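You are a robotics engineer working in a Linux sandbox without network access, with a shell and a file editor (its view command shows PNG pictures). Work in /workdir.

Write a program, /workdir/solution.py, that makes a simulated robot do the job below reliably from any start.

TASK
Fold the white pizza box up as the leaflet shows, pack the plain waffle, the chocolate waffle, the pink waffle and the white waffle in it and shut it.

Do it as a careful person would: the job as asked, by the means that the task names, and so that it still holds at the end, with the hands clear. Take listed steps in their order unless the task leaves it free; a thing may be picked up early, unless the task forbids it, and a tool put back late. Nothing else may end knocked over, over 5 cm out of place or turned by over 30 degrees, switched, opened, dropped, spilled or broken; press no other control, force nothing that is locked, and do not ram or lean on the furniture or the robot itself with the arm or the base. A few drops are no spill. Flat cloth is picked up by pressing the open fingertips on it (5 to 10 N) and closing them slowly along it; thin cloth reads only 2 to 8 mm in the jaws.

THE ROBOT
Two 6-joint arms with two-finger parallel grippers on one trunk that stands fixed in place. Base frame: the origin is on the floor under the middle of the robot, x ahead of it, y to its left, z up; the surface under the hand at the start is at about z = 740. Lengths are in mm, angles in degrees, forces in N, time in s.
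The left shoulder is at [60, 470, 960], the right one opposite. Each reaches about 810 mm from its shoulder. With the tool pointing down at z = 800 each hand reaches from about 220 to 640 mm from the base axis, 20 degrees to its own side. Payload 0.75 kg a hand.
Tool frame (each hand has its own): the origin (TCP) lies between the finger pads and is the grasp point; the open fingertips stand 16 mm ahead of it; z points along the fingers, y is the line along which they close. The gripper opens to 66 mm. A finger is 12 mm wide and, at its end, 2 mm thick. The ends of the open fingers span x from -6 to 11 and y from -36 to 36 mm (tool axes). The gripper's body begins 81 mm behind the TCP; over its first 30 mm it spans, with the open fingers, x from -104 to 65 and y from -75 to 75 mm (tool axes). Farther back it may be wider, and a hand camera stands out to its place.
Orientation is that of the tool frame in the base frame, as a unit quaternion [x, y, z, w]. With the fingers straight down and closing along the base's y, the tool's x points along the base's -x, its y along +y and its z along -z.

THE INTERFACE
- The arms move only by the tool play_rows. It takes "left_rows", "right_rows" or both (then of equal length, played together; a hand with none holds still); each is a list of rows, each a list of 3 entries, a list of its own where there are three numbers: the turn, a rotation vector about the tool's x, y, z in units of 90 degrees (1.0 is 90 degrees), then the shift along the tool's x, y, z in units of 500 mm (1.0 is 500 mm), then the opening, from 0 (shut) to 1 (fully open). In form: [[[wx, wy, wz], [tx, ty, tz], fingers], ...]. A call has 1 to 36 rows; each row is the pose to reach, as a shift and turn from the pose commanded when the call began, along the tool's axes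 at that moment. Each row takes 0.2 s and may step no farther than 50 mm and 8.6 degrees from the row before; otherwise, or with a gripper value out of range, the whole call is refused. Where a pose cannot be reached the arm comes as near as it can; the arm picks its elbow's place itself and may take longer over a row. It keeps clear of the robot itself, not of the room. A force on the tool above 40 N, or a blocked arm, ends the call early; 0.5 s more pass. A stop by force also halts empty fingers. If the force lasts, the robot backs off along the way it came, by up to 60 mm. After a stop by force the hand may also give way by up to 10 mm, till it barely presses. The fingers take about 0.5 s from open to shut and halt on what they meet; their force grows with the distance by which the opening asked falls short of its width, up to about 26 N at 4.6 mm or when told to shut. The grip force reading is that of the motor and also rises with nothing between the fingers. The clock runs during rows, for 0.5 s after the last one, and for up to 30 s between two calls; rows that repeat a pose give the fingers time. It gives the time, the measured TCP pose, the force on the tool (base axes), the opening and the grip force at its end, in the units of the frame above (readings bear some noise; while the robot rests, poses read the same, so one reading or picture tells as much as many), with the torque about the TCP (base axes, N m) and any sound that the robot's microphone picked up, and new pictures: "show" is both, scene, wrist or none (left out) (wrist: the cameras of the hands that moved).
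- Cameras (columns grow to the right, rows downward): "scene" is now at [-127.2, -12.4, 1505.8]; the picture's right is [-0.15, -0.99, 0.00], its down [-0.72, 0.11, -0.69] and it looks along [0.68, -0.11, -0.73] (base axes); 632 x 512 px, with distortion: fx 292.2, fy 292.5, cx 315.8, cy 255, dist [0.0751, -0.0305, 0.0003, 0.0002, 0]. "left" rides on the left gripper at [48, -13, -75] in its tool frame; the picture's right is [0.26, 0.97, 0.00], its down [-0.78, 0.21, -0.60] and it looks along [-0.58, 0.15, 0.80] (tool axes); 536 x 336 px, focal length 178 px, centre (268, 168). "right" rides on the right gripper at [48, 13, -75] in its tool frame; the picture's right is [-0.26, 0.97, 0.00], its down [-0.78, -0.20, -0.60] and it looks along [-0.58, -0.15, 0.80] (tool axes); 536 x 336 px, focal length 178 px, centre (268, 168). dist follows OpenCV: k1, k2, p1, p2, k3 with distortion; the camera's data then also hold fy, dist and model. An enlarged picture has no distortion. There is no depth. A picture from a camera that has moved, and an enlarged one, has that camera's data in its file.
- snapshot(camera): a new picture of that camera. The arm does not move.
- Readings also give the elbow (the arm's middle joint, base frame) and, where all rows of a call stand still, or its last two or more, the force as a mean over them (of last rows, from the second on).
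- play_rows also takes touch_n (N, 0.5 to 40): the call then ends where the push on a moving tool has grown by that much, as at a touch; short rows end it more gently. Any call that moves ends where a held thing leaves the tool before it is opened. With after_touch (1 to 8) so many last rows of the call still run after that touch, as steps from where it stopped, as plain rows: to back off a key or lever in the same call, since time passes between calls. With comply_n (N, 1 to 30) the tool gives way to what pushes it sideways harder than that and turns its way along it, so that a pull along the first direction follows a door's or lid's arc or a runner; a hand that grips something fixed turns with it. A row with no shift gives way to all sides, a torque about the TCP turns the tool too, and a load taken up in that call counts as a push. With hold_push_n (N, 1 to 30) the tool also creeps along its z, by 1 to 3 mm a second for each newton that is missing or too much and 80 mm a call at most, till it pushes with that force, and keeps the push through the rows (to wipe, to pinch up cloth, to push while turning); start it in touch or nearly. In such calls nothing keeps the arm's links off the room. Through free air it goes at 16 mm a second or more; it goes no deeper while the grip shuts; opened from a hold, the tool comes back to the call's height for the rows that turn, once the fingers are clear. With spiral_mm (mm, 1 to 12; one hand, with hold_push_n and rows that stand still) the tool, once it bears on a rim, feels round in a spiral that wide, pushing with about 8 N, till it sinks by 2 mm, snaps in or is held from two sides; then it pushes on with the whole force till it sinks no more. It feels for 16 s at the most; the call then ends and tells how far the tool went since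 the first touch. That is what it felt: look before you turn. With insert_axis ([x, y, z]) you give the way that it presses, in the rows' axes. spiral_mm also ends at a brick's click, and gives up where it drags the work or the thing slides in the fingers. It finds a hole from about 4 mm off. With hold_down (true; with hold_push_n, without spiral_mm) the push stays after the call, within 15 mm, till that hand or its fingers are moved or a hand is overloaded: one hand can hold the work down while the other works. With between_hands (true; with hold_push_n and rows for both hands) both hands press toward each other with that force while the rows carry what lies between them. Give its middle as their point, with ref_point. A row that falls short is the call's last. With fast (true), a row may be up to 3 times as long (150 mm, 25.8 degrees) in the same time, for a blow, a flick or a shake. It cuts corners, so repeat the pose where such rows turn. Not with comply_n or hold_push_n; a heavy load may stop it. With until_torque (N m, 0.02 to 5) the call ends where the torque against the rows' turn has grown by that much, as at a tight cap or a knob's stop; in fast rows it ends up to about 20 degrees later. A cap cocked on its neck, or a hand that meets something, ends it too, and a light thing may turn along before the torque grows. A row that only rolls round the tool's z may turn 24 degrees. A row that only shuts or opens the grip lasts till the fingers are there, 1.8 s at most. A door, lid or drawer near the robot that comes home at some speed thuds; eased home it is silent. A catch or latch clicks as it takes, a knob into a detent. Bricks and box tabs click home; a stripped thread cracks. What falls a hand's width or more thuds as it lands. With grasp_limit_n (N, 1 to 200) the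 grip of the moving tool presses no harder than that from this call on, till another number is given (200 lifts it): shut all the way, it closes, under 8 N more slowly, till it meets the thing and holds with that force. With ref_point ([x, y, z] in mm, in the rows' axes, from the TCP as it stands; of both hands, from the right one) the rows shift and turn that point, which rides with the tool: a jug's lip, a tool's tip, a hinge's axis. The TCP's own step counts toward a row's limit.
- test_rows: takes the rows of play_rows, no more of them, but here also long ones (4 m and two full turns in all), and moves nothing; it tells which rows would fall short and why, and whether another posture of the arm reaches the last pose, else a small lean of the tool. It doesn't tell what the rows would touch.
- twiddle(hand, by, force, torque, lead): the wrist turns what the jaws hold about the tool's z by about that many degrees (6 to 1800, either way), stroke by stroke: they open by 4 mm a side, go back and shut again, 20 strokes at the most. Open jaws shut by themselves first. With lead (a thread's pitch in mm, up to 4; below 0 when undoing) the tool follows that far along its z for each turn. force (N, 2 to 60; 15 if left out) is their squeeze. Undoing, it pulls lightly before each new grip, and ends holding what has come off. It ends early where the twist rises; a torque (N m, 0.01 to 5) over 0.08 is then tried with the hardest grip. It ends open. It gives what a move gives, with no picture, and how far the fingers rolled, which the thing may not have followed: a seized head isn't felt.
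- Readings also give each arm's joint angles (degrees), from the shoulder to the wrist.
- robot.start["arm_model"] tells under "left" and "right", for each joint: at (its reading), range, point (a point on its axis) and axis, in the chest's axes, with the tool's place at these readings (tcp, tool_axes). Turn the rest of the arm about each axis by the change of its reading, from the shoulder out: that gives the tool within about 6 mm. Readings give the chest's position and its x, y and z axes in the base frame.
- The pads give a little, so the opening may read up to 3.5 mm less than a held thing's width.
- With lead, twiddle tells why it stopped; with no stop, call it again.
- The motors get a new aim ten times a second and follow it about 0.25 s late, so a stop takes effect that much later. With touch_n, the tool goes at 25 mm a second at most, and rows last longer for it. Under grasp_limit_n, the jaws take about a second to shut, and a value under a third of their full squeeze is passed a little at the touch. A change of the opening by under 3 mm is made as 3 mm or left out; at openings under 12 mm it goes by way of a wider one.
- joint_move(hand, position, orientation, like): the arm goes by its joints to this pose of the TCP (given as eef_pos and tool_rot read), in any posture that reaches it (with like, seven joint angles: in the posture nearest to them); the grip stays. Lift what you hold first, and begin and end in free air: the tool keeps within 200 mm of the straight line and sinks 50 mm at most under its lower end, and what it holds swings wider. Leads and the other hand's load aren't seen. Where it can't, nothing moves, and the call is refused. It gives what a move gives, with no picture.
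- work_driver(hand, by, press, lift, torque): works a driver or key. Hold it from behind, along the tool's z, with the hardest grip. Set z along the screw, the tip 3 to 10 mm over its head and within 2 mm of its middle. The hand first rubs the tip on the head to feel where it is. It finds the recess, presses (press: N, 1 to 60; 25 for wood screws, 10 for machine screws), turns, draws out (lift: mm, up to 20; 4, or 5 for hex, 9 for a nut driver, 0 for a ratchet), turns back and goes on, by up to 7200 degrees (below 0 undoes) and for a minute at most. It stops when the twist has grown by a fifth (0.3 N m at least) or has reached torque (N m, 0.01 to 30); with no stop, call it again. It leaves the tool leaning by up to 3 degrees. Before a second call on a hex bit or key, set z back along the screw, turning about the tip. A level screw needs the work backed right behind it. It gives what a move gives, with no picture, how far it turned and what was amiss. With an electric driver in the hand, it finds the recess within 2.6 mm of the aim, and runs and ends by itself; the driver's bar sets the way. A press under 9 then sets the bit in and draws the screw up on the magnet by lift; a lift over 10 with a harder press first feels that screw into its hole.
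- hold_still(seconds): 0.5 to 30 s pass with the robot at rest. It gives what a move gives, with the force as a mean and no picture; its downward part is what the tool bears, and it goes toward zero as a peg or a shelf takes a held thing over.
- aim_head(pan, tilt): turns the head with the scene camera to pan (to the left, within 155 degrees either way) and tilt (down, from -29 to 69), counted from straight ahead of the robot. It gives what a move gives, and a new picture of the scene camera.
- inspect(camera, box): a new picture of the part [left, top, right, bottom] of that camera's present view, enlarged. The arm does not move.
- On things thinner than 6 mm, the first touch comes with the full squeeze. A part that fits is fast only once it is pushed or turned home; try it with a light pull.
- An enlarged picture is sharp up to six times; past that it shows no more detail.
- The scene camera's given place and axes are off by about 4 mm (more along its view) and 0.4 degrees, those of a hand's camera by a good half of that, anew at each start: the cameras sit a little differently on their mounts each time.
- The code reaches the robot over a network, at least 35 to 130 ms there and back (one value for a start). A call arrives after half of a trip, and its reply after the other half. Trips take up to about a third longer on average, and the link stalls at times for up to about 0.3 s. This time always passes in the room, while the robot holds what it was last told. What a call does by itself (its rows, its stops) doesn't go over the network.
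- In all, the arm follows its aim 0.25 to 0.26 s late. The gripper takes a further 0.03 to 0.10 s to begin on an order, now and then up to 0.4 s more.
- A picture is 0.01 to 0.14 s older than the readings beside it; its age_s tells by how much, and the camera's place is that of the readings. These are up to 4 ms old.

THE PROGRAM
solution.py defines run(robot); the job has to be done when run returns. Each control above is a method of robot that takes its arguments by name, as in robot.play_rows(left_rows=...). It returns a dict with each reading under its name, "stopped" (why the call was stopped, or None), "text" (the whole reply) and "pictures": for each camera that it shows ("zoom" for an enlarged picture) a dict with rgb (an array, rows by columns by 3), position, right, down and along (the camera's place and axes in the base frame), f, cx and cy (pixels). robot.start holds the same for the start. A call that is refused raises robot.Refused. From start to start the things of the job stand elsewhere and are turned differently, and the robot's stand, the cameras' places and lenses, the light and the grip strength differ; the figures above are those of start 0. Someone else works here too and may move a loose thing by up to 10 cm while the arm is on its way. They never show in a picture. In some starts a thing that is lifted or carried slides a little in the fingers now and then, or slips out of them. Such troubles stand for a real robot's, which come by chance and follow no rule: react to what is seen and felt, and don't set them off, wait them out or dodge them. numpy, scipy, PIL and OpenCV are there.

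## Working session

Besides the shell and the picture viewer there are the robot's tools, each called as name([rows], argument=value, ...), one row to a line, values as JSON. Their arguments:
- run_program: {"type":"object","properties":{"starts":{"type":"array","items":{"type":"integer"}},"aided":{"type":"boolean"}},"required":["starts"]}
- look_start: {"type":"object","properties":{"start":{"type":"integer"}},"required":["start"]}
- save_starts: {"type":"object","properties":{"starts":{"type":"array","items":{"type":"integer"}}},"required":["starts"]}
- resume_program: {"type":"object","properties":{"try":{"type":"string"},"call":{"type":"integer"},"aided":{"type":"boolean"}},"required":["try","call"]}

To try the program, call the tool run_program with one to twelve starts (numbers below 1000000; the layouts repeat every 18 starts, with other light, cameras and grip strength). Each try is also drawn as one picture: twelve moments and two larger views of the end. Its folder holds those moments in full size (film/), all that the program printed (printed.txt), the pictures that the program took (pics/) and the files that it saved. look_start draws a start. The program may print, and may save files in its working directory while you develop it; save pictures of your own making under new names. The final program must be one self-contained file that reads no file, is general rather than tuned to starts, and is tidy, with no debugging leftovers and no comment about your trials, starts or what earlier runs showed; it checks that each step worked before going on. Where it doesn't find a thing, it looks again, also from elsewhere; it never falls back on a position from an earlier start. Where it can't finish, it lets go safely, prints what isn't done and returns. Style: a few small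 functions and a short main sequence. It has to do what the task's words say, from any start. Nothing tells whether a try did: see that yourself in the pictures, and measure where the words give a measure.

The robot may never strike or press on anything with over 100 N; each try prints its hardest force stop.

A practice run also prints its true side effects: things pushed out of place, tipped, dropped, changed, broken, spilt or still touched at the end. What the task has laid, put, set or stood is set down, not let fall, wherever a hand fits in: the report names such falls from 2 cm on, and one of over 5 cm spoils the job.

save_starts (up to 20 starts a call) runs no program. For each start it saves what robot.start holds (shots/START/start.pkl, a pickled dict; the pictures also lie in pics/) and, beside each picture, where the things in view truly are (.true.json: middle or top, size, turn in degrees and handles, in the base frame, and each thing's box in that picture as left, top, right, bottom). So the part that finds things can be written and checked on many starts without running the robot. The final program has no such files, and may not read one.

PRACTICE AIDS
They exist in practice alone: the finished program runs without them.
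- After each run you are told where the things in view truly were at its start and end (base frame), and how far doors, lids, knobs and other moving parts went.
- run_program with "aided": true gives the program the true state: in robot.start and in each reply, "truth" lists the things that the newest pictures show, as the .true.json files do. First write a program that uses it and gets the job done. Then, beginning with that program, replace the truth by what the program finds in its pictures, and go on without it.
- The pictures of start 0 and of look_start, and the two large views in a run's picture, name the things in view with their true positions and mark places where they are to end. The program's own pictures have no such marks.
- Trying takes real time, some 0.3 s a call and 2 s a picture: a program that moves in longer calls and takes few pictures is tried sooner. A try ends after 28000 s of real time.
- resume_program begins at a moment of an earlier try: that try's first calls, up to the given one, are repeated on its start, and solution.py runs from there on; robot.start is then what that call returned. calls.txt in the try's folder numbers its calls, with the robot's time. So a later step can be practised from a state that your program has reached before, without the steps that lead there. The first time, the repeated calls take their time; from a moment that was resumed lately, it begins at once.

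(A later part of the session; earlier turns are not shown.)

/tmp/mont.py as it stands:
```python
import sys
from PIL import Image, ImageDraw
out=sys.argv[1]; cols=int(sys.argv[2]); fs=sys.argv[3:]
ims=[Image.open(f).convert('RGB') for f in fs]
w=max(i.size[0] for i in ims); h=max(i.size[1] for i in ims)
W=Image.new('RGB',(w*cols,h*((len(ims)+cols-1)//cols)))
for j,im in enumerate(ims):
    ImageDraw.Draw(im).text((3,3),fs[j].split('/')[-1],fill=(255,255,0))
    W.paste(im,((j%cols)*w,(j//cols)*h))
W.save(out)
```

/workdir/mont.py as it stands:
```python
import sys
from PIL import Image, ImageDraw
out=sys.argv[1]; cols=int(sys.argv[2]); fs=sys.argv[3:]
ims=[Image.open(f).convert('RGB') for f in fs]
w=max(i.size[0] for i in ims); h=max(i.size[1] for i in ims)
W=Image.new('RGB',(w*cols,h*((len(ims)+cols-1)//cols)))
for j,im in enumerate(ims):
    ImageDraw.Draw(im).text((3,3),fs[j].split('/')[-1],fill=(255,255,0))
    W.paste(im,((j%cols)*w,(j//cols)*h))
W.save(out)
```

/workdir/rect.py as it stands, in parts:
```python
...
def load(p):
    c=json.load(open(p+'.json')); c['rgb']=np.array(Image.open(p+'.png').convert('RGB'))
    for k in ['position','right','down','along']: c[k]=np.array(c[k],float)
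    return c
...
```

View /tmp/a.png

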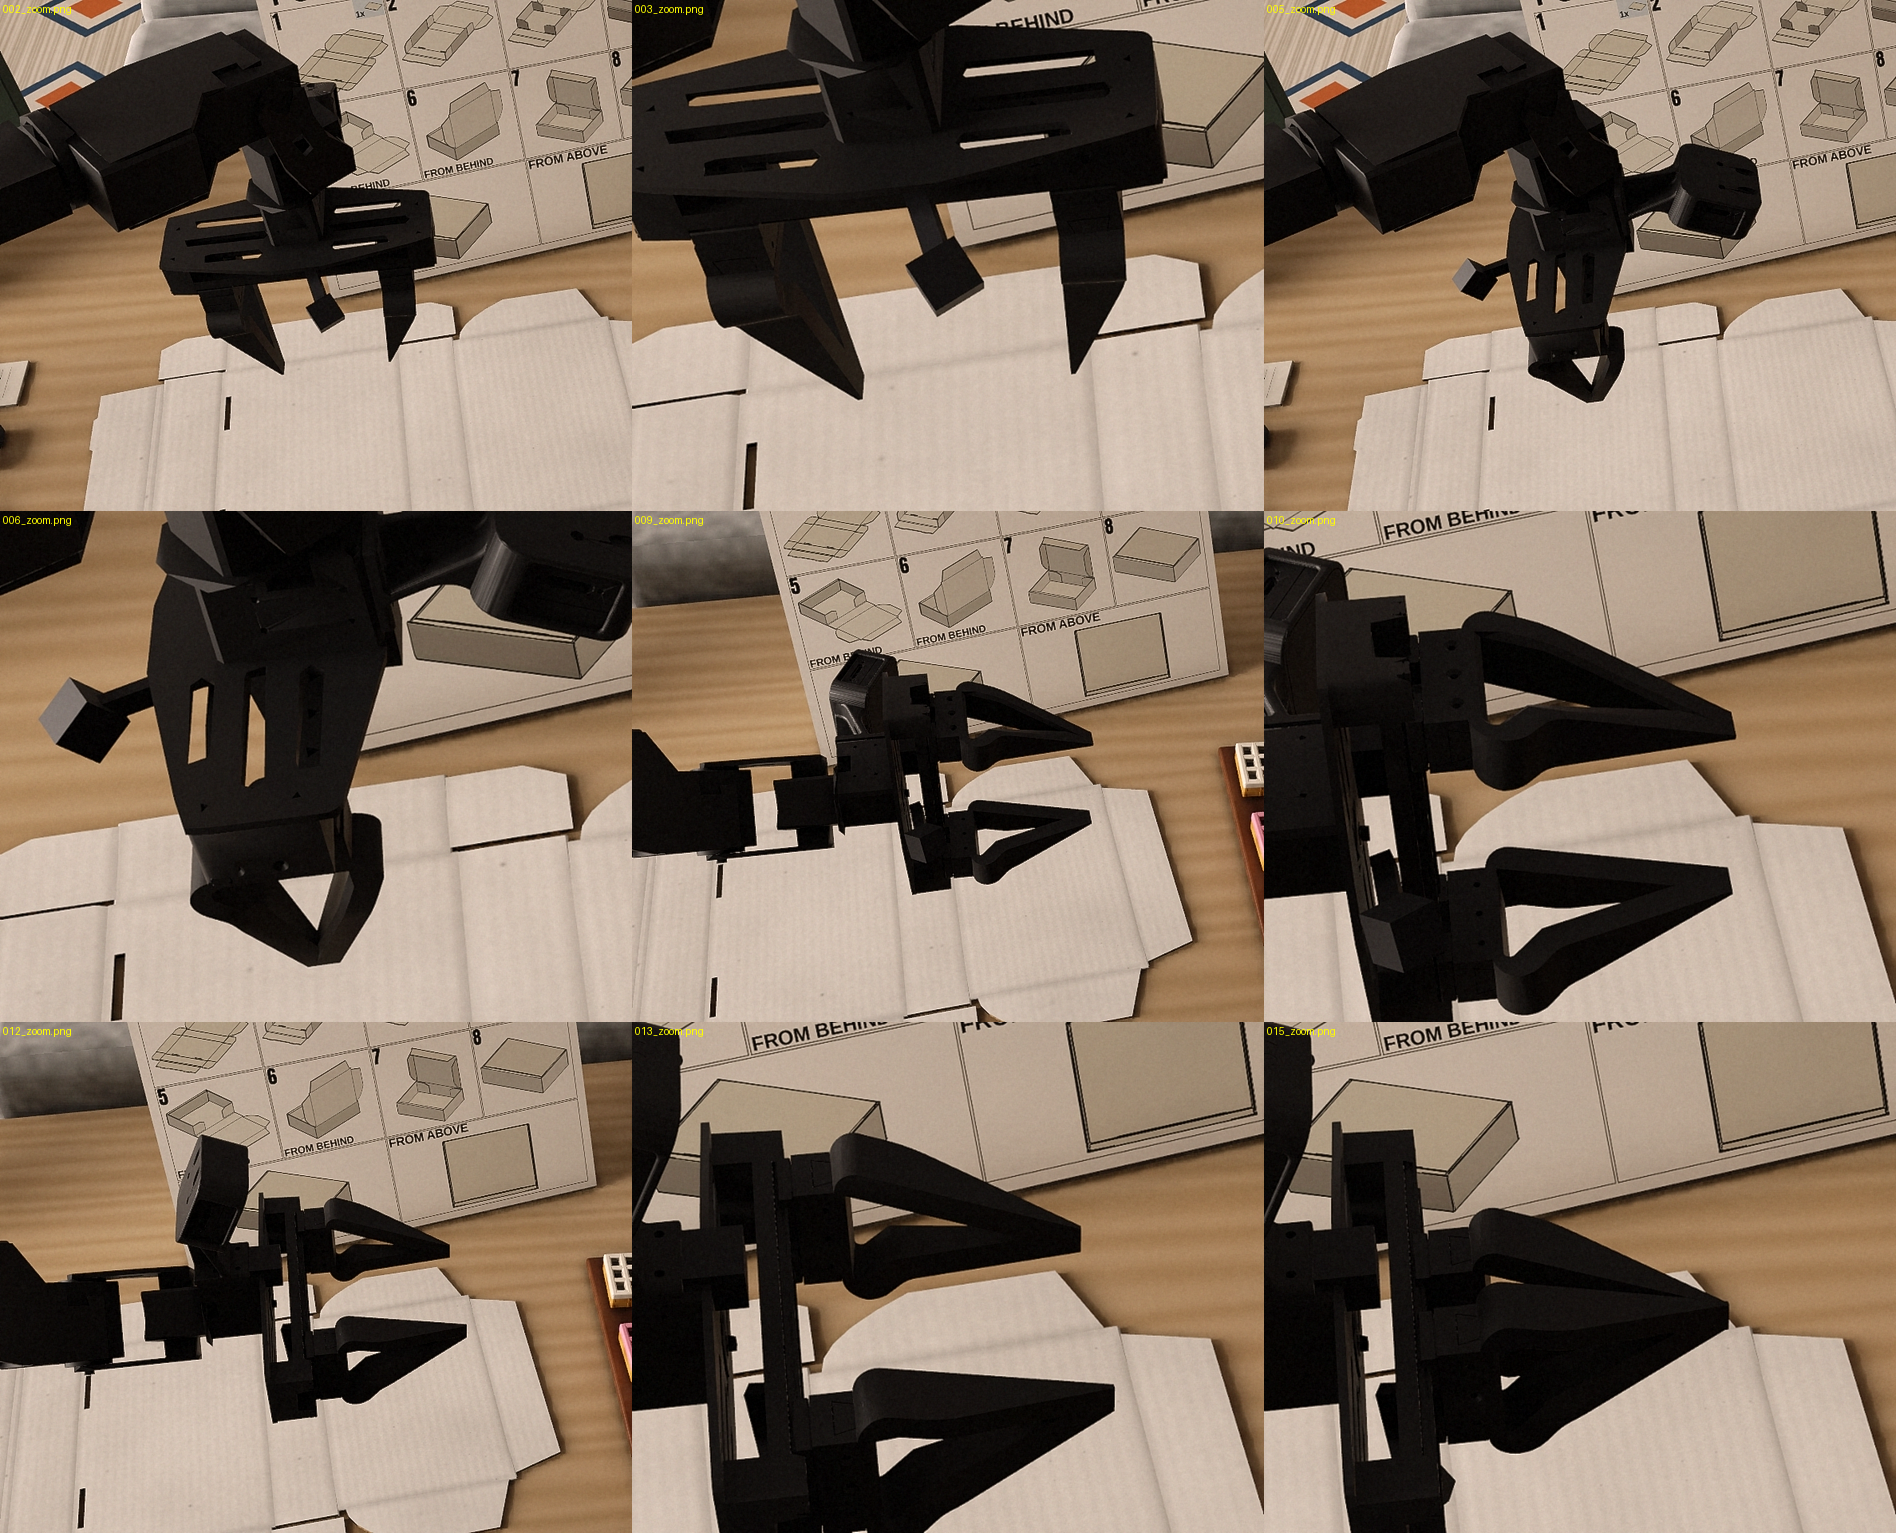

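```bash
cd /workdir; mkdir -p dev; cat > dev/base.py <<'E'
import numpy as np, cv2, pickle
from scipy.spatial.transform import Rotation as Rot
np.set_printoptions(precision=1,suppress=True,linewidth=200)
UP=np.array([0,0,1.])
def vec(*a): return np.array(a,float)
def unit(v): v=np.asarray(v,float); return v/np.linalg.norm(v)
def turn(axis,deg): return Rot.from_rotvec(unit(axis)*np.radians(deg)).as_matrix()
def frame(z,y):
    z=unit(z); y=unit(y-np.dot(y,z)*z); return np.column_stack([np.cross(y,z),y,z])
def heading(deg): return vec(np.cos(np.radians(deg)),np.sin(np.radians(deg)),0)
def lean(az,tilt,roll=0):
    z=heading(az)*np.sin(np.radians(tilt))-UP*np.cos(np.radians(tilt))
    return frame(z,heading(az+90))@turn(UP,roll)
def project(c,P):
    d=np.asarray(P,float)-c['position']; z=d@c['along']; x=d@c['right']/z; y=d@c['down']/z
    if c.get('dist') is not None:
        k1,k2,p1,p2,k3=c['dist']; r2=x*x+y*y; s=1+k1*r2+k2*r2*r2+k3*r2**3
        x,y=x*s+2*p1*x*y+p2*(r2+2*x*x),y*s+p1*(r2+2*y*y)+2*p2*x*y
    return np.stack([c['f']*x+c['cx'],c.get('fy',c['f'])*y+c['cy']],-1)
SH={'left':vec(60,470,960),'right':vec(60,-470,960)}
class Bot:
    def __init__(s,robot):
        s.robot=robot; s.last=robot.start; s.cam=robot.start.get('pictures',{}).get('scene'); s.log=[]
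        s.cmd={h:[s.pos(h),s.rot(h),1.0] for h in SH}
    def pos(s,h): return np.array(s.last[h+'_eef_pos'],float)
    def rot(s,h): return Rot.from_quat(s.last[h+'_tool_rot']).as_matrix()
    def note(s,r,tag=''):
        s.last=r; s.log.append((tag,{h:[np.copy(x) for x in s.cmd[h]] for h in SH},r))
        if r.get('stopped'): print('  STOP',r['stopped'])
    def show(s,h,tag=''):
        p,R,g=s.cmd[h]; r=s.last
        print(f"{tag} t={r['t']} {h} cmd",p,'err',s.pos(h)-p,'rot',np.degrees(Rot.from_matrix(s.rot(h)@R.T).as_rotvec()),'F',np.array(r[h+'_ft_force']),'w',r[h+'_gripper_width'],'q',np.array(r[h+'_joint angles']))
    def jump(s,h,p,R):
        r=s.robot.joint_move(hand=h,position=list(map(float,p)),orientation=Rot.from_matrix(R).as_quat().tolist())
        s.cmd[h][:2]=[np.array(p,float),R]; s.note(r,'jump')
    def path(s,h,way,step=30,deg=7):
        out=[]; p0,R0,g0=s.cmd[h]
        for w in way:
            p,R,g=[w[i] if i<len(w) and w[i] is not None else (p0,R0,g0)[i] for i in range(3)]
            p=np.array(p,float); rv=Rot.from_matrix(R0.T@R).as_rotvec()
            n=max(1,int(np.ceil(max(np.linalg.norm(p-p0)/step,np.degrees(np.linalg.norm(rv))/deg))))
            out+=[(p0+(p-p0)*k/n,R0@Rot.from_rotvec(rv*k/n).as_matrix(),g0+(g-g0)*k/n) for k in range(1,n+1)]
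            p0,R0,g0=p,R,g
        return out
    def play(s,paths,**kw):
        n=max(map(len,paths.values()))
        for a in range(0,n,36):
            rows={}; end={}
            for h,P in paths.items():
                P=(P+[P[-1]]*(n-len(P)))[a:a+36]; p0,R0,_=s.cmd[h]
                rows[h+'_rows']=[[(Rot.from_matrix(R0.T@R).as_rotvec()/(np.pi/2)).tolist(),(R0.T@(p-p0)/500).tolist(),float(np.clip(g,0,1))] for p,R,g in P]; end[h]=list(P[-1])
            k=dict(kw)
            if a+36<n: k.pop('show',None)
            r=s.robot.play_rows(**rows,**k); s.cmd.update(end); s.note(r,'play')
            if r['stopped']: break
        return r
    def go(s,h,*way,step=30,deg=7,**kw): return s.play({h:s.path(h,way,step,deg)},**kw)
    def zoom(s,p,half):
        u,v=project(s.cam,p); r=s.robot.inspect(camera='scene',box=[int(u-half*1.23),int(v-half),int(u+half*1.23),int(v+half)]); s.log.append(('zoom',None,r)); return r
    def dump(s): pickle.dump(s.log,open('log.pkl','wb'))
E
cat > dev/e1.py <<'E'
def run(robot):
    b=Bot(robot)
    for h,sg in (('left',1),('right',-1)):
        o='right' if h=='left' else 'left'
        b.jump(o,vec(330,-sg*330,1020),lean(sg*30,10))
        for p,R in [((400,166,830),lean(-42*sg,10)),((400,166,830),lean(-42*sg,35)),((400,166,830),lean(0,10)),((400,166,830),lean(-90*sg,25)),((350,20,830),lean(-55*sg,30)),((480,100,830),lean(-45*sg,40)),((350,20,900),lean(-55*sg,10,-60*sg)),((350,20,900),lean(-55*sg,10,60*sg))]:
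            if h=='right': p=(p[0],p[1]-100,p[2]); R=turn(vec(-1,1,0),-12)@R
            b.go(h,(p,R),(p,R),(p,R),show='wrist'); b.show(h)
            b.zoom(p,35)
    b.jump('right',vec(330,-330,1020),lean(30,10))
    h='left'; R=lean(-42,20)
    b.go(h,((400,166,800),R,0)); b.show(h)
    for z in [780,770,765,760,755,750,745,740,735,730,740,750,755,760,765,770,780]:
        b.go(h,((400,166,z),R,0),step=10); b.show(h)
    b.dump()
E
cat > mk.sh <<'E'
#!/bin/bash
cd /workdir; cat $(for f in "$@"; do echo dev/$f.py; done) > solution.py; python3 -m py_compile solution.py; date
E
chmod +x mk.sh; ./mk.sh base e1
```

```text
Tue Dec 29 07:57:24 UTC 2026
```

run_program(starts=[0])

```text
start 0: the program ran to its end; ended at 69 s after 53 calls; force stops 1, the hardest at 44 N; side effects: none; picture: runs/004_start0/film.png
truly, at the start (base frame, mm): white pizza box middle [429.0, 166.0, 741.0], turned -177.0 degrees; plain waffle middle [272.0, -261.0, 760.0], turned -90.0 degrees; white pizza box inside top [429.0, 165.0, 743.0], turned -177.0 degrees; chocolate waffle middle [356.0, -265.0, 760.0], turned -97.0 degrees; pink waffle middle [440.0, -269.0, 760.0], turned -91.0 degrees; white waffle middle [524.0, -273.0, 760.0], turned -95.0 degrees; power valve middle [415.0, -403.0, 792.0], turned -90.0 degrees; power valve middle [480.0, -403.0, 792.0], turned -90.0 degrees; power valve middle [350.0, -403.0, 792.0], turned -90.0 degrees; waffle board middle [398.0, -267.0, 745.0], turned -93.0 degrees; rectifier valve middle [415.0, -468.0, 792.0], turned -90.0 degrees; power valve middle [480.0, -468.0, 792.0], turned -90.0 degrees; white pizza box right back ear middle [303.0, 56.0, 741.0], turned to 0.0 degrees (shut 90.0, open 0.0);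 valve block middle [415.0, -435.0, 748.0], turned -90.0 degrees; white pizza box right side middle [298.0, 160.0, 741.0], turned to 0.0 degrees (shut 90.0, open 0.0); small valve middle [350.0, -468.0, 778.0], turned -90.0 degrees
truly, at the end (base frame, mm): white pizza box middle [439.0, 158.0, 742.0], turned -177.0 degrees; plain waffle middle [272.0, -261.0, 760.0], turned -90.0 degrees; chocolate waffle middle [356.0, -265.0, 760.0], turned -97.0 degrees; pink waffle middle [440.0, -269.0, 760.0], turned -91.0 degrees; white waffle middle [524.0, -273.0, 760.0], turned -95.0 degrees; white pizza box right side middle [307.0, 152.0, 742.0], turned to 0.0 degrees (shut 90.0, open 0.0); white pizza box front wall middle [433.0, 263.0, 742.0], turned to 0.0 degrees (shut 90.0, open 0.0); white pizza box back wall middle [444.0, 54.0, 742.0], turned to -0.0 degrees (shut 90.0, open 0.0); white pizza box wall top middle [432.0, 291.0, 742.0], turned to -0.0 degrees (shut 90.0, open 0.0); white pizza box right front ear middle [302.0, 257.0, 742.0], turned to 0.0 degrees (shut 90.0, open 0.0); white pizza box right back ear middle [312.0, 48.0, 742.0], turned to 0.0 degrees (shut 90.0, open 0.0); white pizza box inner wall middle [430.0, 319.0, 742.0], turned to -0.0 degrees (shut 90.0, open 0.0); white pizza box left side middle [570.0, 165.0, 742.0], turned to 0.0 degrees (shut 90.0, open 0.0); white pizza box left front ear middle [565.0, 270.0, 742.0], turned to 0.0 degrees (shut 90.0, open 0.0); white pizza box left back ear middle [575.0, 61.0, 742.0], turned to 0.0 degrees (shut 90.0, open 0.0); white pizza box lid middle [449.0, -45.0, 741.0], turned to 0.0 degrees (shut 90.0, open 0.0)
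truly, parts that move: white pizza box right back ear turns from 90 (shut) to 0 (open) degrees: 0 at the start, 0 to 0 on the way, 0 at the end; white pizza box right side turns from 90 (shut) to 0 (open) degrees: 0 at the start, 0 to 0 on the way, 0 at the end; white pizza box back wall turns from 90 (shut) to 0 (open) degrees: -0 at the start, -0 to -0 on the way, -0 at the end; white pizza box front wall turns from 90 (shut) to 0 (open) degrees: -0 at the start, -0 to -0 on the way, 0 at the end; white pizza box wall top turns from 90 (shut) to 0 (open) degrees: -0 at the start, -0 to -0 on the way, -0 at the end; white pizza box right front ear turns from 90 (shut) to 0 (open) degrees: -0 at the start, -0 to -0 on the way, 0 at the end; white pizza box left side turns from 90 (shut) to 0 (open) degrees: 0 at the start, 0 to 0 on the way, 0 at the end; white pizza box inner wall turns from 90 (shut) to 0 (open) degrees: -0 at the start, -0 to -0 on the way, -0 at the end
 [400. 166. 770.] err [-4.   2.6 -5. ] rot [ 0.6  0.9 -0.1] F [-1.1  1.1  2.3] w 0.0 q [ 41.8  30.    0.  111.9   0.6  19.2  -0.7]
 t=57.3 left cmd [400. 166. 765.] err [-3.9  2.6 -4.6] rot [ 0.6  0.9 -0.1] F [-1.3  1.9  2.7] w 0.0 q [ 41.8  30.7   0.  111.9   0.6  18.5  -0.7]
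 t=58.1 left cmd [400. 166. 760.] err [-2.8  1.6 -0.6] rot [0.3 0.5 0. ] F [-3.2  2.2  9.7] w 0.0 q [ 41.8  30.9   0.  111.9   0.6  17.9  -0.7]
 t=58.9 left cmd [400. 166. 755.] err [-1.7  0.9  4.1] rot [0.1 0.2 0. ] F [-7.4  6.9 19.4] w 0.0 q [ 41.8  31.    0.  111.9   0.6  17.3  -0.8]
 t=59.6 left cmd [400. 166. 750.] err [ 0.2 -0.8  9. ] rot [-0.4 -0.3  0.1] F [-9.1  8.6 23.9] w 0.0 q [ 41.8  31.2   0.  111.8   0.7  16.5  -0.8]
 t=60.4 left cmd [400. 166. 745.] err [ 2.7 -3.1 14.2] rot [-0.8 -0.8  0. ] F [-12.1  10.6  31.4] w 0.0 q [ 41.8  31.5   0.  111.4   0.6  16.1  -0.8]
  STOP stopped in row 1 (left hand): the force on the tool passed its limit at 44 N (the readings are from after the stop); the commanded pose is now the measured one
 t=61.6 left cmd [400. 166. 740.] err [ 4.5 -5.9 19.5] rot [-1.2 -1.4 -0.1] F [ 0.1 -0.8 -0.5] w 0.0 q [ 42.   31.6   0.  111.3   0.2  15.2  -0.3]
 t=62.4 left cmd [400. 166. 735.] err [ 5.4 -6.6 24.5] rot [-1.5 -1.7 -0. ] F [-2.7  0.8  5. ] w 0.0 q [ 42.   31.7   0.  111.3   0.1  14.8  -0.3]
 t=63.2 left cmd [400. 166. 730.] err [ 6.8 -7.9 29.2] rot [-1.9 -2.1 -0.1] F [-4.   3.4 14.2] w 0.0 q [ 41.9  31.9   0.  111.3   0.1  14.1  -0.3]
 t=64.0 left cmd [400. 166. 740.] err [ 6.2 -7.4 19.6] rot [-1.7 -2.  -0.1] F [ 1.8 -2.   4.2] w 0.0 q [ 42.   31.8   0.  111.3   0.2  14.4  -0.3]
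 t=64.8 left cmd [400. 166. 750.] err [ 3.1 -4.4 11.1] rot [-0.9 -1.   0.2] F [ 3.8 -3.3 -5.2] w 0.0 q [ 42.   31.3   0.  111.3  -0.1  16.2   0. ]
 t=65.5 left cmd [400. 166. 755.] err [ 2.5 -4.1  9.9] rot [-0.6 -0.7  0. ] F [ 2.4 -2.  -4.2] w 0.0 q [ 42.   30.7   0.  111.3   0.   17.1   0. ]
 t=66.3 left cmd [400. 166. 760.] err [ 2.3 -3.9  9.2] rot [-0.6 -0.6  0. ] F [ 2.7 -1.4 -4.3] w 0.0 q [ 42.   30.    0.  111.3   0.   17.8   0. ]
 t=67.1 left cmd [400. 166. 765.] err [ 2.5 -3.9  9.2] rot [-0.6 -0.7 -0.1] F [ 1.5 -1.9 -5.2] w 0.0 q [ 42.   29.3   0.  111.3   0.   18.4  -0.2]
 t=68.0 left cmd [400. 166. 770.] err [ 2.5 -4.   9.3] rot [-0.8 -0.8  0. ] F [ 2.7 -2.1 -3.8] w 0.0 q [ 42.   28.5   0.  111.3   0.   19.2  -0.1]
 t=68.8 left cmd [400. 166. 780.] err [ 2.2 -4.  10.3] rot [-0.6 -0.7  0. ] F [ 1.9 -2.1 -4.3] w 0.0 q [ 42.   27.    0.  111.3   0.1  20.8  -0.1]
```

```bash
cd /workdir; cat runs/004*/printed.txt; ls runs/004*
```

```text
 t=3.7 left cmd [400. 166. 830.] err [ 2.  -3.8  5.2] rot [-0.7 -0.2  0.3] F [ 1.3 -1.6  3.2] w 66.1 q [ 41.9  24.9   0.  100.9   0.5  43.6  -0.2]
 t=5.6 left cmd [400. 166. 830.] err [-0.4 -0.1 -5.7] rot [0.5 0.7 0.3] F [ 4.5 -2.8 -4.1] w 66.1 q [ 41.8  19.4   0.  121.8   0.3   4.7  -0.1]
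 t=8.0 left cmd [400. 166. 830.] err [-0.3 -1.3  2.1] rot [-0.7 -0.1 -0.4] F [-4.5  3.   1.3] w 66.1 q [44.9 26.1  0.  99.4 -9.  47.2 50.1]
 t=11.7 left cmd [400. 166. 830.] err [-2.  -1.6  1.7] rot [-0.4 -0.3 -0.1] F [-4.3  2.7  1.1] w 66.1 q [ 33.1  24.1   0.  107.1  34.2  39.4 -82. ]
 t=14.0 left cmd [350.  20. 830.] err [-0.2  0.9  3.1] rot [-0.1 -0.3  0. ] F [-3.1  4.6  0.5] w 66.1 q [57.7 29.4  0.  99.  -4.2 21.5  6.2]
 t=16.3 left cmd [480. 100. 830.] err [-2.7 -0.2  4.2] rot [-0.1  0.3 -0. ] F [-3.4  2.3  2. ] w 66.1 q [ 40.5  31.    0.  100.6  20.    9.2 -23.2]
 t=19.2 left cmd [350.  20. 900.] err [-0.2  0.8  3. ] rot [-0.1 -0.4 -0.1] F [-3.8  5.8 -0.4] w 66.1 q [57.4 32.3  0.  73.7 -0.6 63.8 62.5]
 t=23.9 left cmd [350.  20. 900.] err [ 0.3 -0.6  1.4] rot [0.  0.  0.2] F [ 1.7 -2.8  1.5] w 66.1 q [ 57.4  32.8   0.   73.   -0.6  64.1 -57.1]
 t=29.7 right cmd [400.  66. 830.] err [ -3.2  -0.9 -12.9] rot [-0.8  0.5  0.2] F [-3.9 -9.   0.4] w 66.1 q [59.7 53.5  0.  53.4 -7.3 53.2 20.8]
 t=31.6 right cmd [400.  66. 830.] err [ -1.   -6.3 -25.2] rot [-2.2  0.9 -0.3] F [ 3.4  6.1 -4. ] w 66.1 q [ 61.8  45.5   0.   81.6 -55.6  17.2  68.6]
 t=34.1 right cmd [400.  66. 830.] err [ -3.7  -3.5 -11.1] rot [-1.2  0.6  0.5] F [ -4.6 -10.2   0.7] w 66.1 q [ 61.5  57.1   0.   45.4 -13.5  62.9  66.2]
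 t=37.8 right cmd [400.  66. 830.] err [ -5.5  -7.4 -22.6] rot [-1.9  1.3  0. ] F [-1.4 -0.9 -1.3] w 66.1 q [ 53.6  47.8   0.   70.2  23.1  34.3 -54.2]
 t=39.8 right cmd [350. -80. 830.] err [  5.2  19.1 -14.7] rot [-3.3  0.8  4.9] F [ 4.5  3.8 -4.3] w 66.1 q [ 53.6  26.6   0.  113.5  46.9   2.  -53.7]
 t=42.4 right cmd [480.   0. 830.] err [ -5.8  26.7 -13.3] rot [-0.9 -0.1  5.9] F [-3.5 -1.9  4.3] w 66.1 q [ 50.1  45.5   0.   82.9  49.9   0.3 -50.9]
 t=45.3 right cmd [350. -80. 900.] err [  3.   20.7 -15.6] rot [-3.6 -0.7  4. ] F [ 4.3  5.8 -2.2] w 66.1 q [  55.8   23.2    0.    94.6  175.1  -43.  -121. ]
 t=47.8 right cmd [350. -80. 900.] err [  2.2  19.3 -16.1] rot [ 11.9  16.8 -57.6] F [ 0.1  2.2 -1.8] w 66.1 q [  55.7   23.1    0.    94.7  175.4  -43.3 -175.4]
 t=54.7 left cmd [400. 166. 800.] err [-5.9  4.3 -6.1] rot [0.8 1.1 0.1] F [-2.2  2.6  2.2] w 0.0 q [ 41.9  25.6   0.  112.1   0.3  23.8  -0.4]
 t=55.7 left cmd [400. 166. 780.] err [-4.2  2.6 -6. ] rot [ 0.6  0.9 -0.1] F [-1.8  1.6  2.1] w 0.0 q [ 41.8  28.7   0.  111.9   0.5  20.6  -0.6]
 t=56.5 left cmd [400. 166. 770.] err [-4.   2.6 -5. ] rot [ 0.6  0.9 -0.1] F [-1.1  1.1  2.3] w 0.0 q [ 41.8  30.    0.  111.9   0.6  19.2  -0.7]
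 t=57.3 left cmd [400. 166. 765.] err [-3.9  2.6 -4.6] rot [ 0.6  0.9 -0.1] F [-1.3  1.9  2.7] w 0.0 q [ 41.8  30.7   0.  111.9   0.6  18.5  -0.7]
 t=58.1 left cmd [400. 166. 760.] err [-2.8  1.6 -0.6] rot [0.3 0.5 0. ] F [-3.2  2.2  9.7] w 0.0 q [ 41.8  30.9   0.  111.9   0.6  17.9  -0.7]
 t=58.9 left cmd [400. 166. 755.] err [-1.7  0.9  4.1] rot [0.1 0.2 0. ] F [-7.4  6.9 19.4] w 0.0 q [ 41.8  31.    0.  111.9   0.6  17.3  -0.8]
 t=59.6 left cmd [400. 166. 750.] err [ 0.2 -0.8  9. ] rot [-0.4 -0.3  0.1] F [-9.1  8.6 23.9] w 0.0 q [ 41.8  31.2   0.  111.8   0.7  16.5  -0.8]
 t=60.4 left cmd [400. 166. 745.] err [ 2.7 -3.1 14.2] rot [-0.8 -0.8  0. ] F [-12.1  10.6  31.4] w 0.0 q [ 41.8  31.5   0.  111.4   0.6  16.1  -0.8]
  STOP stopped in row 1 (left hand): the force on the tool passed its limit at 44 N (the readings are from after the stop); the commanded pose is now the measured one
 t=61.6 left cmd [400. 166. 740.] err [ 4.5 -5.9 19.5] rot [-1.2 -1.4 -0.1] F [ 0.1 -0.8 -0.5] w 0.0 q [ 42.   31.6   0.  111.3   0.2  15.2  -0.3]
 t=62.4 left cmd [400. 166. 735.] err [ 5.4 -6.6 24.5] rot [-1.5 -1.7 -0. ] F [-2.7  0.8  5. ] w 0.0 q [ 42.   31.7   0.  111.3   0.1  14.8  -0.3]
 t=63.2 left cmd [400. 166. 730.] err [ 6.8 -7.9 29.2] rot [-1.9 -2.1 -0.1] F [-4.   3.4 14.2] w 0.0 q [ 41.9  31.9   0.  111.3   0.1  14.1  -0.3]
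 t=64.0 left cmd [400. 166. 740.] err [ 6.2 -7.4 19.6] rot [-1.7 -2.  -0.1] F [ 1.8 -2.   4.2] w 0.0 q [ 42.   31.8   0.  111.3   0.2  14.4  -0.3]
 t=64.8 left cmd [400. 166. 750.] err [ 3.1 -4.4 11.1] rot [-0.9 -1.   0.2] F [ 3.8 -3.3 -5.2] w 0.0 q [ 42.   31.3   0.  111.3  -0.1  16.2   0. ]
 t=65.5 left cmd [400. 166. 755.] err [ 2.5 -4.1  9.9] rot [-0.6 -0.7  0. ] F [ 2.4 -2.  -4.2] w 0.0 q [ 42.   30.7   0.  111.3   0.   17.1   0. ]
 t=66.3 left cmd [400. 166. 760.] err [ 2.3 -3.9  9.2] rot [-0.6 -0.6  0. ] F [ 2.7 -1.4 -4.3] w 0.0 q [ 42.   30.    0.  111.3   0.   17.8   0. ]
 t=67.1 left cmd [400. 166. 765.] err [ 2.5 -3.9  9.2] rot [-0.6 -0.7 -0.1] F [ 1.5 -1.9 -5.2] w 0.0 q [ 42.   29.3   0.  111.3   0.   18.4  -0.2]
 t=68.0 left cmd [400. 166. 770.] err [ 2.5 -4.   9.3] rot [-0.8 -0.8  0. ] F [ 2.7 -2.1 -3.8] w 0.0 q [ 42.   28.5   0.  111.3   0.   19.2  -0.1]
 t=68.8 left cmd [400. 166. 780.] err [ 2.2 -4.  10.3] rot [-0.6 -0.7  0. ] F [ 1.9 -2.1 -4.3] w 0.0 q [ 42.   27.    0.  111.3   0.1  20.8  -0.1]
calls.txt
film
film.png
log.pkl
pics
printed.txt
solution.py
```

```bash
cd /workdir
python3 - <<'E'
import pickle,numpy as np
L=pickle.load(open('runs/004_start0/log.pkl','rb'))
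known=('t:','left_','right_','chest','head')
for tag,c,r in L:
    if tag!='zoom':
        print(tag,r['t'],[l[:250] for l in r['text'].split('\n') if not l.startswith(known)]) if r['t']<52 else None
E
cd runs/004_start0/pics; python3 /tmp/../workdir/mont.py /tmp/a.png 4 $(ls *left.png | tail -n +2) $(ls *right.png | tail -n +2|head -4)
```

```text
jump 1.3 []
play 3.7 ["left joints allow a turn about the tool's z of: [170.0, -170.0]"]
play 5.6 ["left joints allow a turn about the tool's z of: [180.0, -190.0]"]
play 8.0 ["left joints allow a turn about the tool's z of: [220.0, -120.0]"]
play 11.7 ["left joints allow a turn about the tool's z of: [90.0, -250.0]"]
play 14.0 ["left joints allow a turn about the tool's z of: [180.0, -170.0]"]
play 16.3 ["left joints allow a turn about the tool's z of: [150.0, -200.0]"]
play 19.2 ["left joints allow a turn about the tool's z of: [230.0, -110.0]"]
play 23.9 ["left joints allow a turn about the tool's z of: [110.0, -230.0]"]
jump 25.7 []
play 29.7 ["right joints allow a turn about the tool's z of: [150.0, -190.0]"]
play 31.6 ["right joints allow a turn about the tool's z of: [110.0, -240.0]"]
play 34.1 ["right joints allow a turn about the tool's z of: [100.0, -240.0]"]
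play 37.8 ["right joints allow a turn about the tool's z of: [230.0, -120.0]"]
play 39.8 ["right hand out of reach, approached as far as the arm can: row 6 (row 6: the arm can't take that pose from this posture; short by 21.0 mm and 5.0 degrees)", "right joints allow a turn about the tool's z of: [300.0, -140.0]"]
play 42.4 ["right joints allow a turn about the tool's z of: [160.0, -220.0]"]
play 45.3 ["right joints allow a turn about the tool's z of: [0.0, 0.0]"]
play 47.8 ['right hand out of reach, approached as far as the arm can: row 9 (row 9: joint 4, 6 at its end (1 is at the shoulder); short by 0.0 mm and 6.0 degrees)', "right joints allow a turn about the tool's z of: [350.0, 0.0]"]
```

View /tmp/a.png

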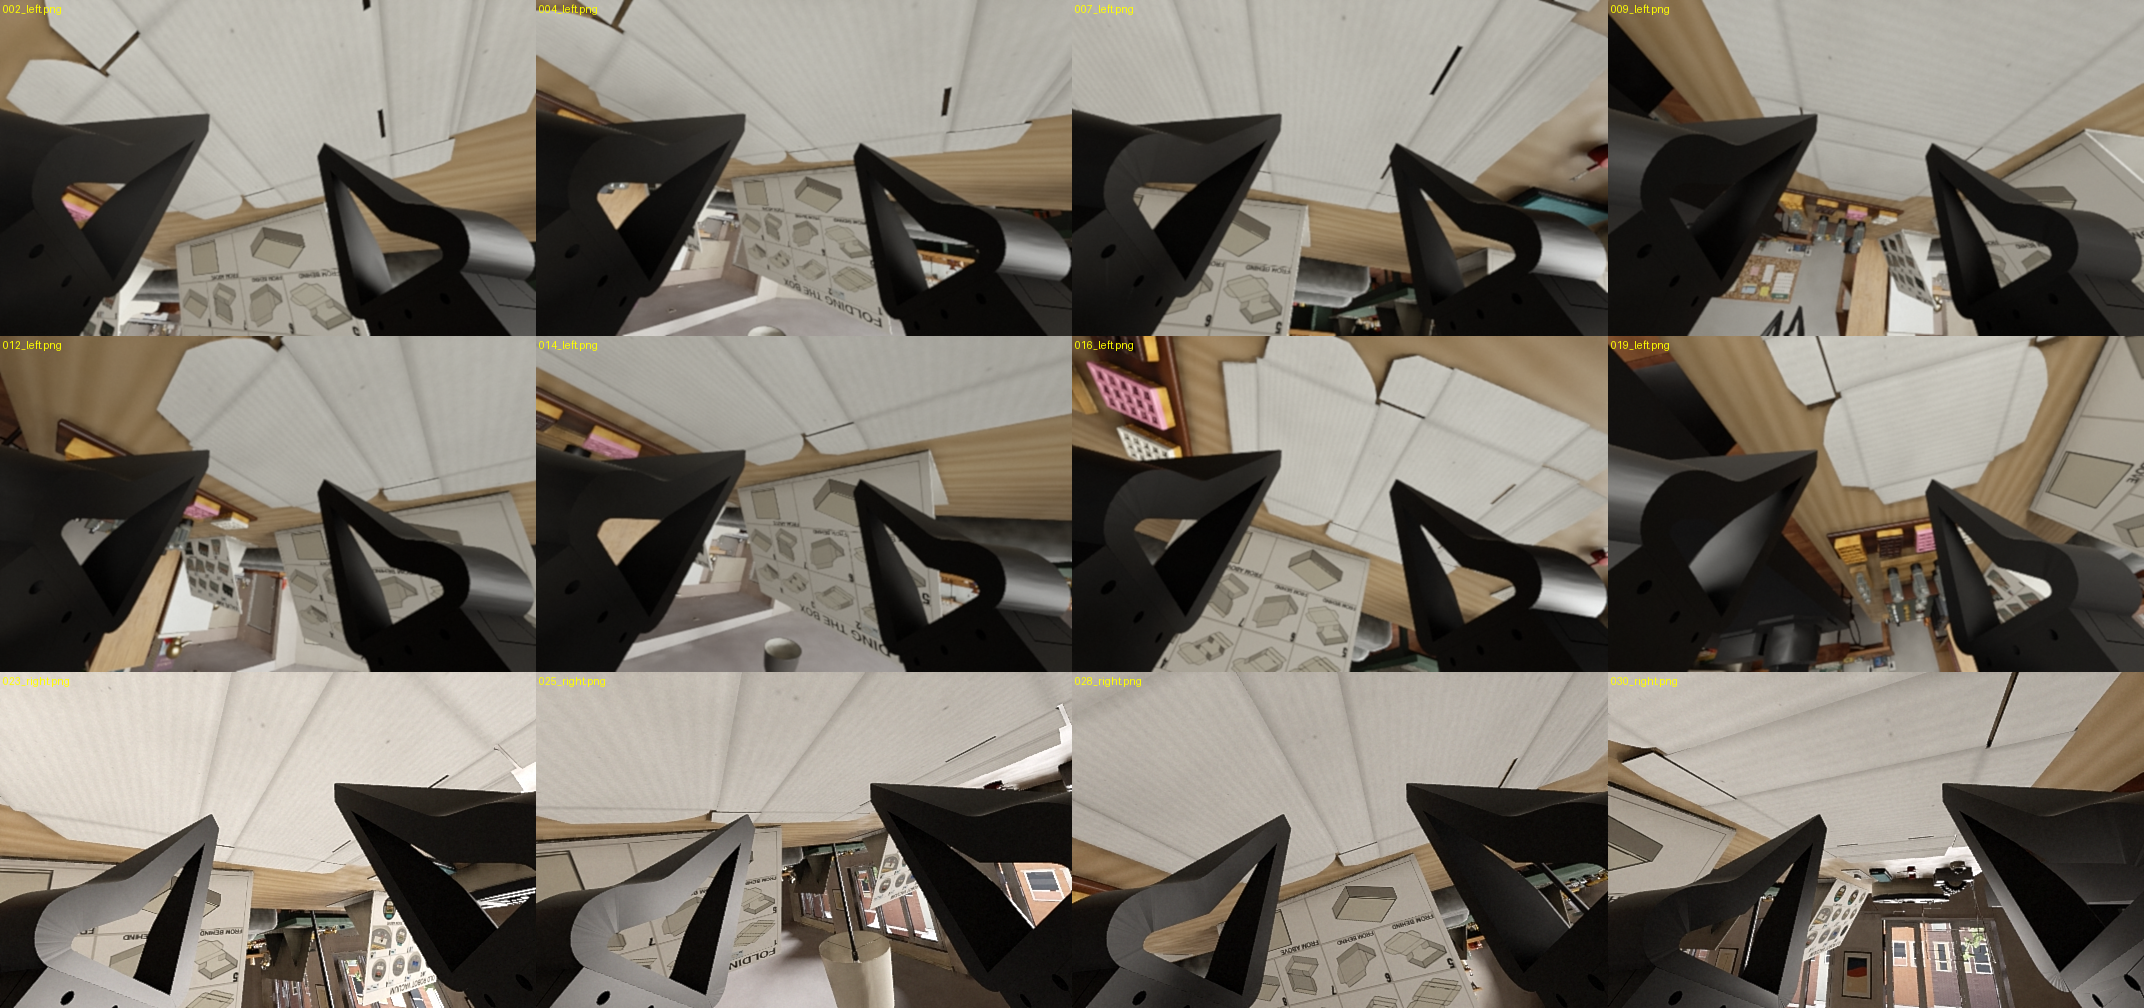

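```bash
cd /workdir; cat > dev/kin.py <<'E'
SIDE={'left':-1,'right':1}
TOOL=np.array([[0,0,1.],[0,1,0],[-1,0,0]])
X,Y=vec(1,0,0),vec(0,1,0)
def fk(h,q):
    sg=SIDE[h]; A=turn(UP,sg*q[0]); B=A@turn(Y,q[1]); C=B@turn(Y,q[2]-90)
    wrist=SH[h]+B@vec(60,0,300)+C@vec(300,0,0)
    R=C@turn(X,sg*q[3])@turn(Y,q[4])@turn(X,sg*q[5])@TOOL
    return wrist+200*R[:,2],R
def ik(h,p,R,like=None):
    sg=SIDE[h]; w=np.asarray(p)-200*R[:,2]-SH[h]; r=np.hypot(w[0],w[1]); d=np.hypot(r,w[2]); L=np.hypot(60,300)
    if d>L+300-1: return None
    q1=np.degrees(np.arctan2(w[1],w[0]))
    up=np.degrees(np.arctan2(w[2],r)+np.arccos((L*L+d*d-300**2)/(2*L*d)))
    q2=90-up-np.degrees(np.arctan2(60,300))
    pitch=np.degrees(np.arccos((300**2+d*d-L*L)/(2*300*d))-np.arctan2(w[2],r))
    M=(turn(UP,q1)@turn(Y,pitch)).T@R@TOOL.T
    b=np.degrees(np.arccos(np.clip(M[0,0],-1,1))); a=np.degrees(np.arctan2(M[1,0],-M[2,0])); c=np.degrees(np.arctan2(M[0,1],M[0,2]))
    wrap=lambda x:(x+180)%360-180
    S=[vec(sg*q1,q2,pitch+90-q2,sg*a,b,sg*c),vec(sg*q1,q2,pitch+90-q2,wrap(sg*a+180),-b,wrap(sg*c+180))]
    if like is None: return S[0]
    return min(S,key=lambda q:np.abs(q-like)[3:].sum())
def joints(r,h): return np.delete(np.array(r[h+'_joint angles'],float),2)
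E
cat > ov.py <<'E'
import sys,pickle
exec(open('/workdir/dev/base.py').read()); exec(open('/workdir/dev/kin.py').read())
from PIL import Image
HALF=[(0,-183.5),(42,-183.5),(44,-186.7),(74,-186.7),(76,-183.5),(101.5,-183.5),(104,-135.5),(104,-129),(108,-129),(110,-136),(145,-136),(155.5,-116),(155.5,-75.7),(157,-75.7),(157,75.7),(155.5,75.7),(155.5,113),(145,133),(110,133),(102.4,136),(110,137),(120,143),(132,158),(144.5,182),(144.5,254),(102.4,270),(102.4,277.2),(97.5,277.2),(86,318.5),(0,318.5)]
OUT=np.array(HALF+[(-x,y) for x,y in HALF[::-1]],float)
def draw(c,Rb,ob,col=(255,0,0),im=None):
    im=c['rgb'].copy() if im is None else im
    polys=[OUT]+[np.array([(41*s,-74.7),(77*s,-74.7),(77*s,-70),(41*s,-70),(41*s,-74.7)]) for s in (1,-1)]
    for P in polys:
        Q=np.concatenate([np.linspace(a,b,8) for a,b in zip(P[:-1],P[1:])]); W=ob+np.c_[Q,np.full(len(Q),3)]@Rb.T
        ok=(W-c['position'])@c['along']>10; uv=project(c,W)
        for i in range(len(uv)-1):
            if ok[i] and ok[i+1]: cv2.line(im,tuple((uv[i]*16).astype(int)),tuple((uv[i+1]*16).astype(int)),col,1,cv2.LINE_AA,4)
    return im
def sheet(ims,cols,out='/tmp/a.png'):
    h=max(i.shape[0] for i in ims); w=max(i.shape[1] for i in ims); W=np.zeros((h*-(-len(ims)//cols),w*cols,3),np.uint8)
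    for j,i in enumerate(ims): W[j//cols*h:j//cols*h+i.shape[0],j%cols*w:j%cols*w+i.shape[1]]=i
    Image.fromarray(W).save(out)
E
python3 - <<'E'
exec(open('/workdir/ov.py').read())
L=pickle.load(open('/workdir/runs/004_start0/log.pkl','rb'))
ims=[]
for tag,c,r in L:
    if tag=='zoom': continue
    for h in ('left','right'):
        if h in r['pictures'] or (h=='left' and r['t']>54):
            q=joints(r,h); p,R=fk(h,q); qc=ik(h,c[h][0],c[h][1],q)
            print(h,r['t'],'fk err',p-r[h+'_eef_pos'],'q',q,'dq',np.round(q-qc,2))
        if h in r['pictures']: ims.append(draw(r['pictures'][h],turn(UP,-177),vec(429,166,740)))
sheet([ims[i] for i in (0,2,3,4,6,7,8,10,12)],3)
E
```

```text
left 3.7 fk err [ 0.2 -0.9 -0.4] q [ 41.9  24.9 100.9   0.5  43.6  -0.2] dq [ 0.1 -0.1 -0.9  0.5  0.4  0.1]
left 5.6 fk err [ 0.5 -0.1 -0.7] q [ 41.8  19.4 121.8   0.3   4.7  -0.1] dq [ 0.1  1.1 -0.6 -1.7  0.4  2.1]
left 8.0 fk err [-0.1 -0.7 -0.2] q [44.9 26.1 99.4 -9.  47.2 50.1] dq [ 0.  -0.3  0.1  0.6 -0.4 -0.8]
left 11.7 fk err [ 0.1  0.  -0.8] q [ 33.1  24.1 107.1  34.2  39.4 -82. ] dq [ 0.3 -0.3  0.4  0.5 -0.4 -0.3]
left 14.0 fk err [ 0.7 -0.3 -0.4] q [57.7 29.4 99.  -4.2 21.5  6.2] dq [-0.  -0.4  0.1 -0.5  0.1  0.4]
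left 16.3 fk err [-0.1 -0.5 -0.7] q [ 40.5  31.  100.6  20.    9.2 -23.2] dq [ 0.2 -0.7  0.3 -0.5  0.6  0.7]
left 19.2 fk err [-0.1 -0.3 -1. ] q [57.4 32.3 73.7 -0.6 63.8 62.5] dq [ 0.1 -0.4  0.3 -0.1 -0.1 -0. ]
left 23.9 fk err [ 0.4 -0.5 -0.3] q [ 57.4  32.8  73.   -0.6  64.1 -57.1] dq [ 0.1  0.1 -0.4 -0.1  0.2  0.4]
right 29.7 fk err [-0.2  0.6 -0.9] q [59.7 53.5 53.4 -7.3 53.2 20.8] dq [ 0.2  1.4 -0.2  0.  -0.1 -0. ]
right 31.6 fk err [ 0.5  0.3 -0.2] q [ 61.8  45.5  81.6 -55.6  17.2  68.6] dq [-0.2  2.4 -0.2  0.1  0.2 -0.2]
right 34.1 fk err [0.3 0.3 0. ] q [ 61.5  57.1  45.4 -13.5  62.9  66.2] dq [ 0.1  0.5  1.   0.1 -0.3 -0.4]
right 37.8 fk err [ 0.6  0.4 -0.3] q [ 53.6  47.8  70.2  23.1  34.3 -54.2] dq [ 0.   1.5  1.  -0.2 -0.2 -0.1]
right 39.8 fk err [ 0.4  0.4 -0.5] q [ 53.6  26.6 113.5  46.9   2.  -53.7] dq [ -0.1   4.6  -6.5  35.1   6.  -39.8]
right 42.4 fk err [ 0.5  0.5 -0.3] q [ 50.1  45.5  82.9  49.9   0.3 -50.9] dq [  0.8   4.2  -5.8 -11.1   4.2   7.4]
right 45.3 fk err [ 0.3  0.2 -0.6] q [  55.8   23.2   94.6  175.1  -43.  -121. ] dq [ 1.8  5.7 -6.2 -2.3 -3.2 -1.5]
right 47.8 fk err [ 0.5  0.2 -0.2] q [  55.7   23.1   94.7  175.4  -43.3 -175.4] dq [   1.7    5.6   -6.1   -2.    -3.5 -295.9]
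left 54.7 fk err [-0.1 -0.5 -0.8] q [ 41.9  25.6 112.1   0.3  23.8  -0.4] dq [0.1 0.5 0.6 0.1 0.5 0. ]
left 55.7 fk err [ 0.4 -0.  -0.8] q [ 41.8  28.7 111.9   0.5  20.6  -0.6] dq [ 0.   0.7  0.2  0.3  0.3 -0.2]
left 56.5 fk err [ 0.4 -0.3 -0.5] q [ 41.8  30.  111.9   0.6  19.2  -0.7] dq [ 0.   0.6  0.1  0.3  0.4 -0.2]
left 57.3 fk err [ 0.2 -0.2 -0.6] q [ 41.8  30.7 111.9   0.6  18.5  -0.7] dq [ 0.   0.5  0.1  0.3  0.4 -0.2]
left 58.1 fk err [ 0.1 -0.  -0.5] q [ 41.8  30.9 111.9   0.6  17.9  -0.7] dq [ 0.  -0.   0.2  0.3  0.6 -0.2]
left 58.9 fk err [ 0.2 -0.4 -0.3] q [ 41.8  31.  111.9   0.6  17.3  -0.8] dq [ 0.  -0.7  0.2  0.3  0.7 -0.3]
left 59.6 fk err [ 0.3 -0.5 -0.4] q [ 41.8  31.2 111.8   0.7  16.5  -0.8] dq [ 0.  -1.3  0.2  0.4  0.6 -0.3]
left 60.4 fk err [ 0.2 -0.3 -0.7] q [ 41.8  31.5 111.4   0.6  16.1  -0.8] dq [ 0.  -1.8 -0.1  0.3  0.9 -0.3]
left 61.6 fk err [ 0.1 -0.6 -0.3] q [ 42.   31.6 111.3   0.2  15.2  -0.3] dq [ 0.2 -2.4 -0.1 -0.1  0.7  0.2]
left 62.4 fk err [-0.  -0.5 -0.5] q [ 42.   31.7 111.3   0.1  14.8  -0.3] dq [ 0.2 -3.1 -0.  -0.2  0.9  0.2]
left 63.2 fk err [ 0.3  0.4 -0.9] q [ 41.9  31.9 111.3   0.1  14.1  -0.3] dq [ 0.1 -3.7  0.1 -0.2  0.9  0.3]
left 64.0 fk err [-0.2 -0.4 -0.9] q [ 42.   31.8 111.3   0.2  14.4  -0.3] dq [ 0.2 -2.2 -0.1 -0.1 -0.1  0.2]
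left 64.8 fk err [ 0.  -0.4 -0.7] q [ 42.   31.3 111.3  -0.1  16.2   0. ] dq [ 0.2 -1.2 -0.3 -0.4  0.3  0.5]
left 65.5 fk err [-0.1 -0.2 -0.8] q [ 42.   30.7 111.3   0.   17.1   0. ] dq [ 0.2 -1.  -0.4 -0.3  0.5  0.5]
left 66.3 fk err [ 0.2 -0.5 -0.4] q [ 42.   30.  111.3   0.   17.8   0. ] dq [ 0.2 -0.9 -0.4 -0.3  0.5  0.5]
left 67.1 fk err [ 0.3 -0.7 -0.5] q [ 42.   29.3 111.3   0.   18.4  -0.2] dq [ 0.2 -0.9 -0.5 -0.3  0.3  0.3]
left 68.0 fk err [ 0.2 -0.6 -0.1] q [ 42.   28.5 111.3   0.   19.2  -0.1] dq [ 0.2 -0.9 -0.5 -0.2  0.4  0.4]
left 68.8 fk err [-0.  -0.3 -1.1] q [ 42.   27.  111.3   0.1  20.8  -0.1] dq [ 0.2 -1.  -0.4 -0.1  0.5  0.3]
```

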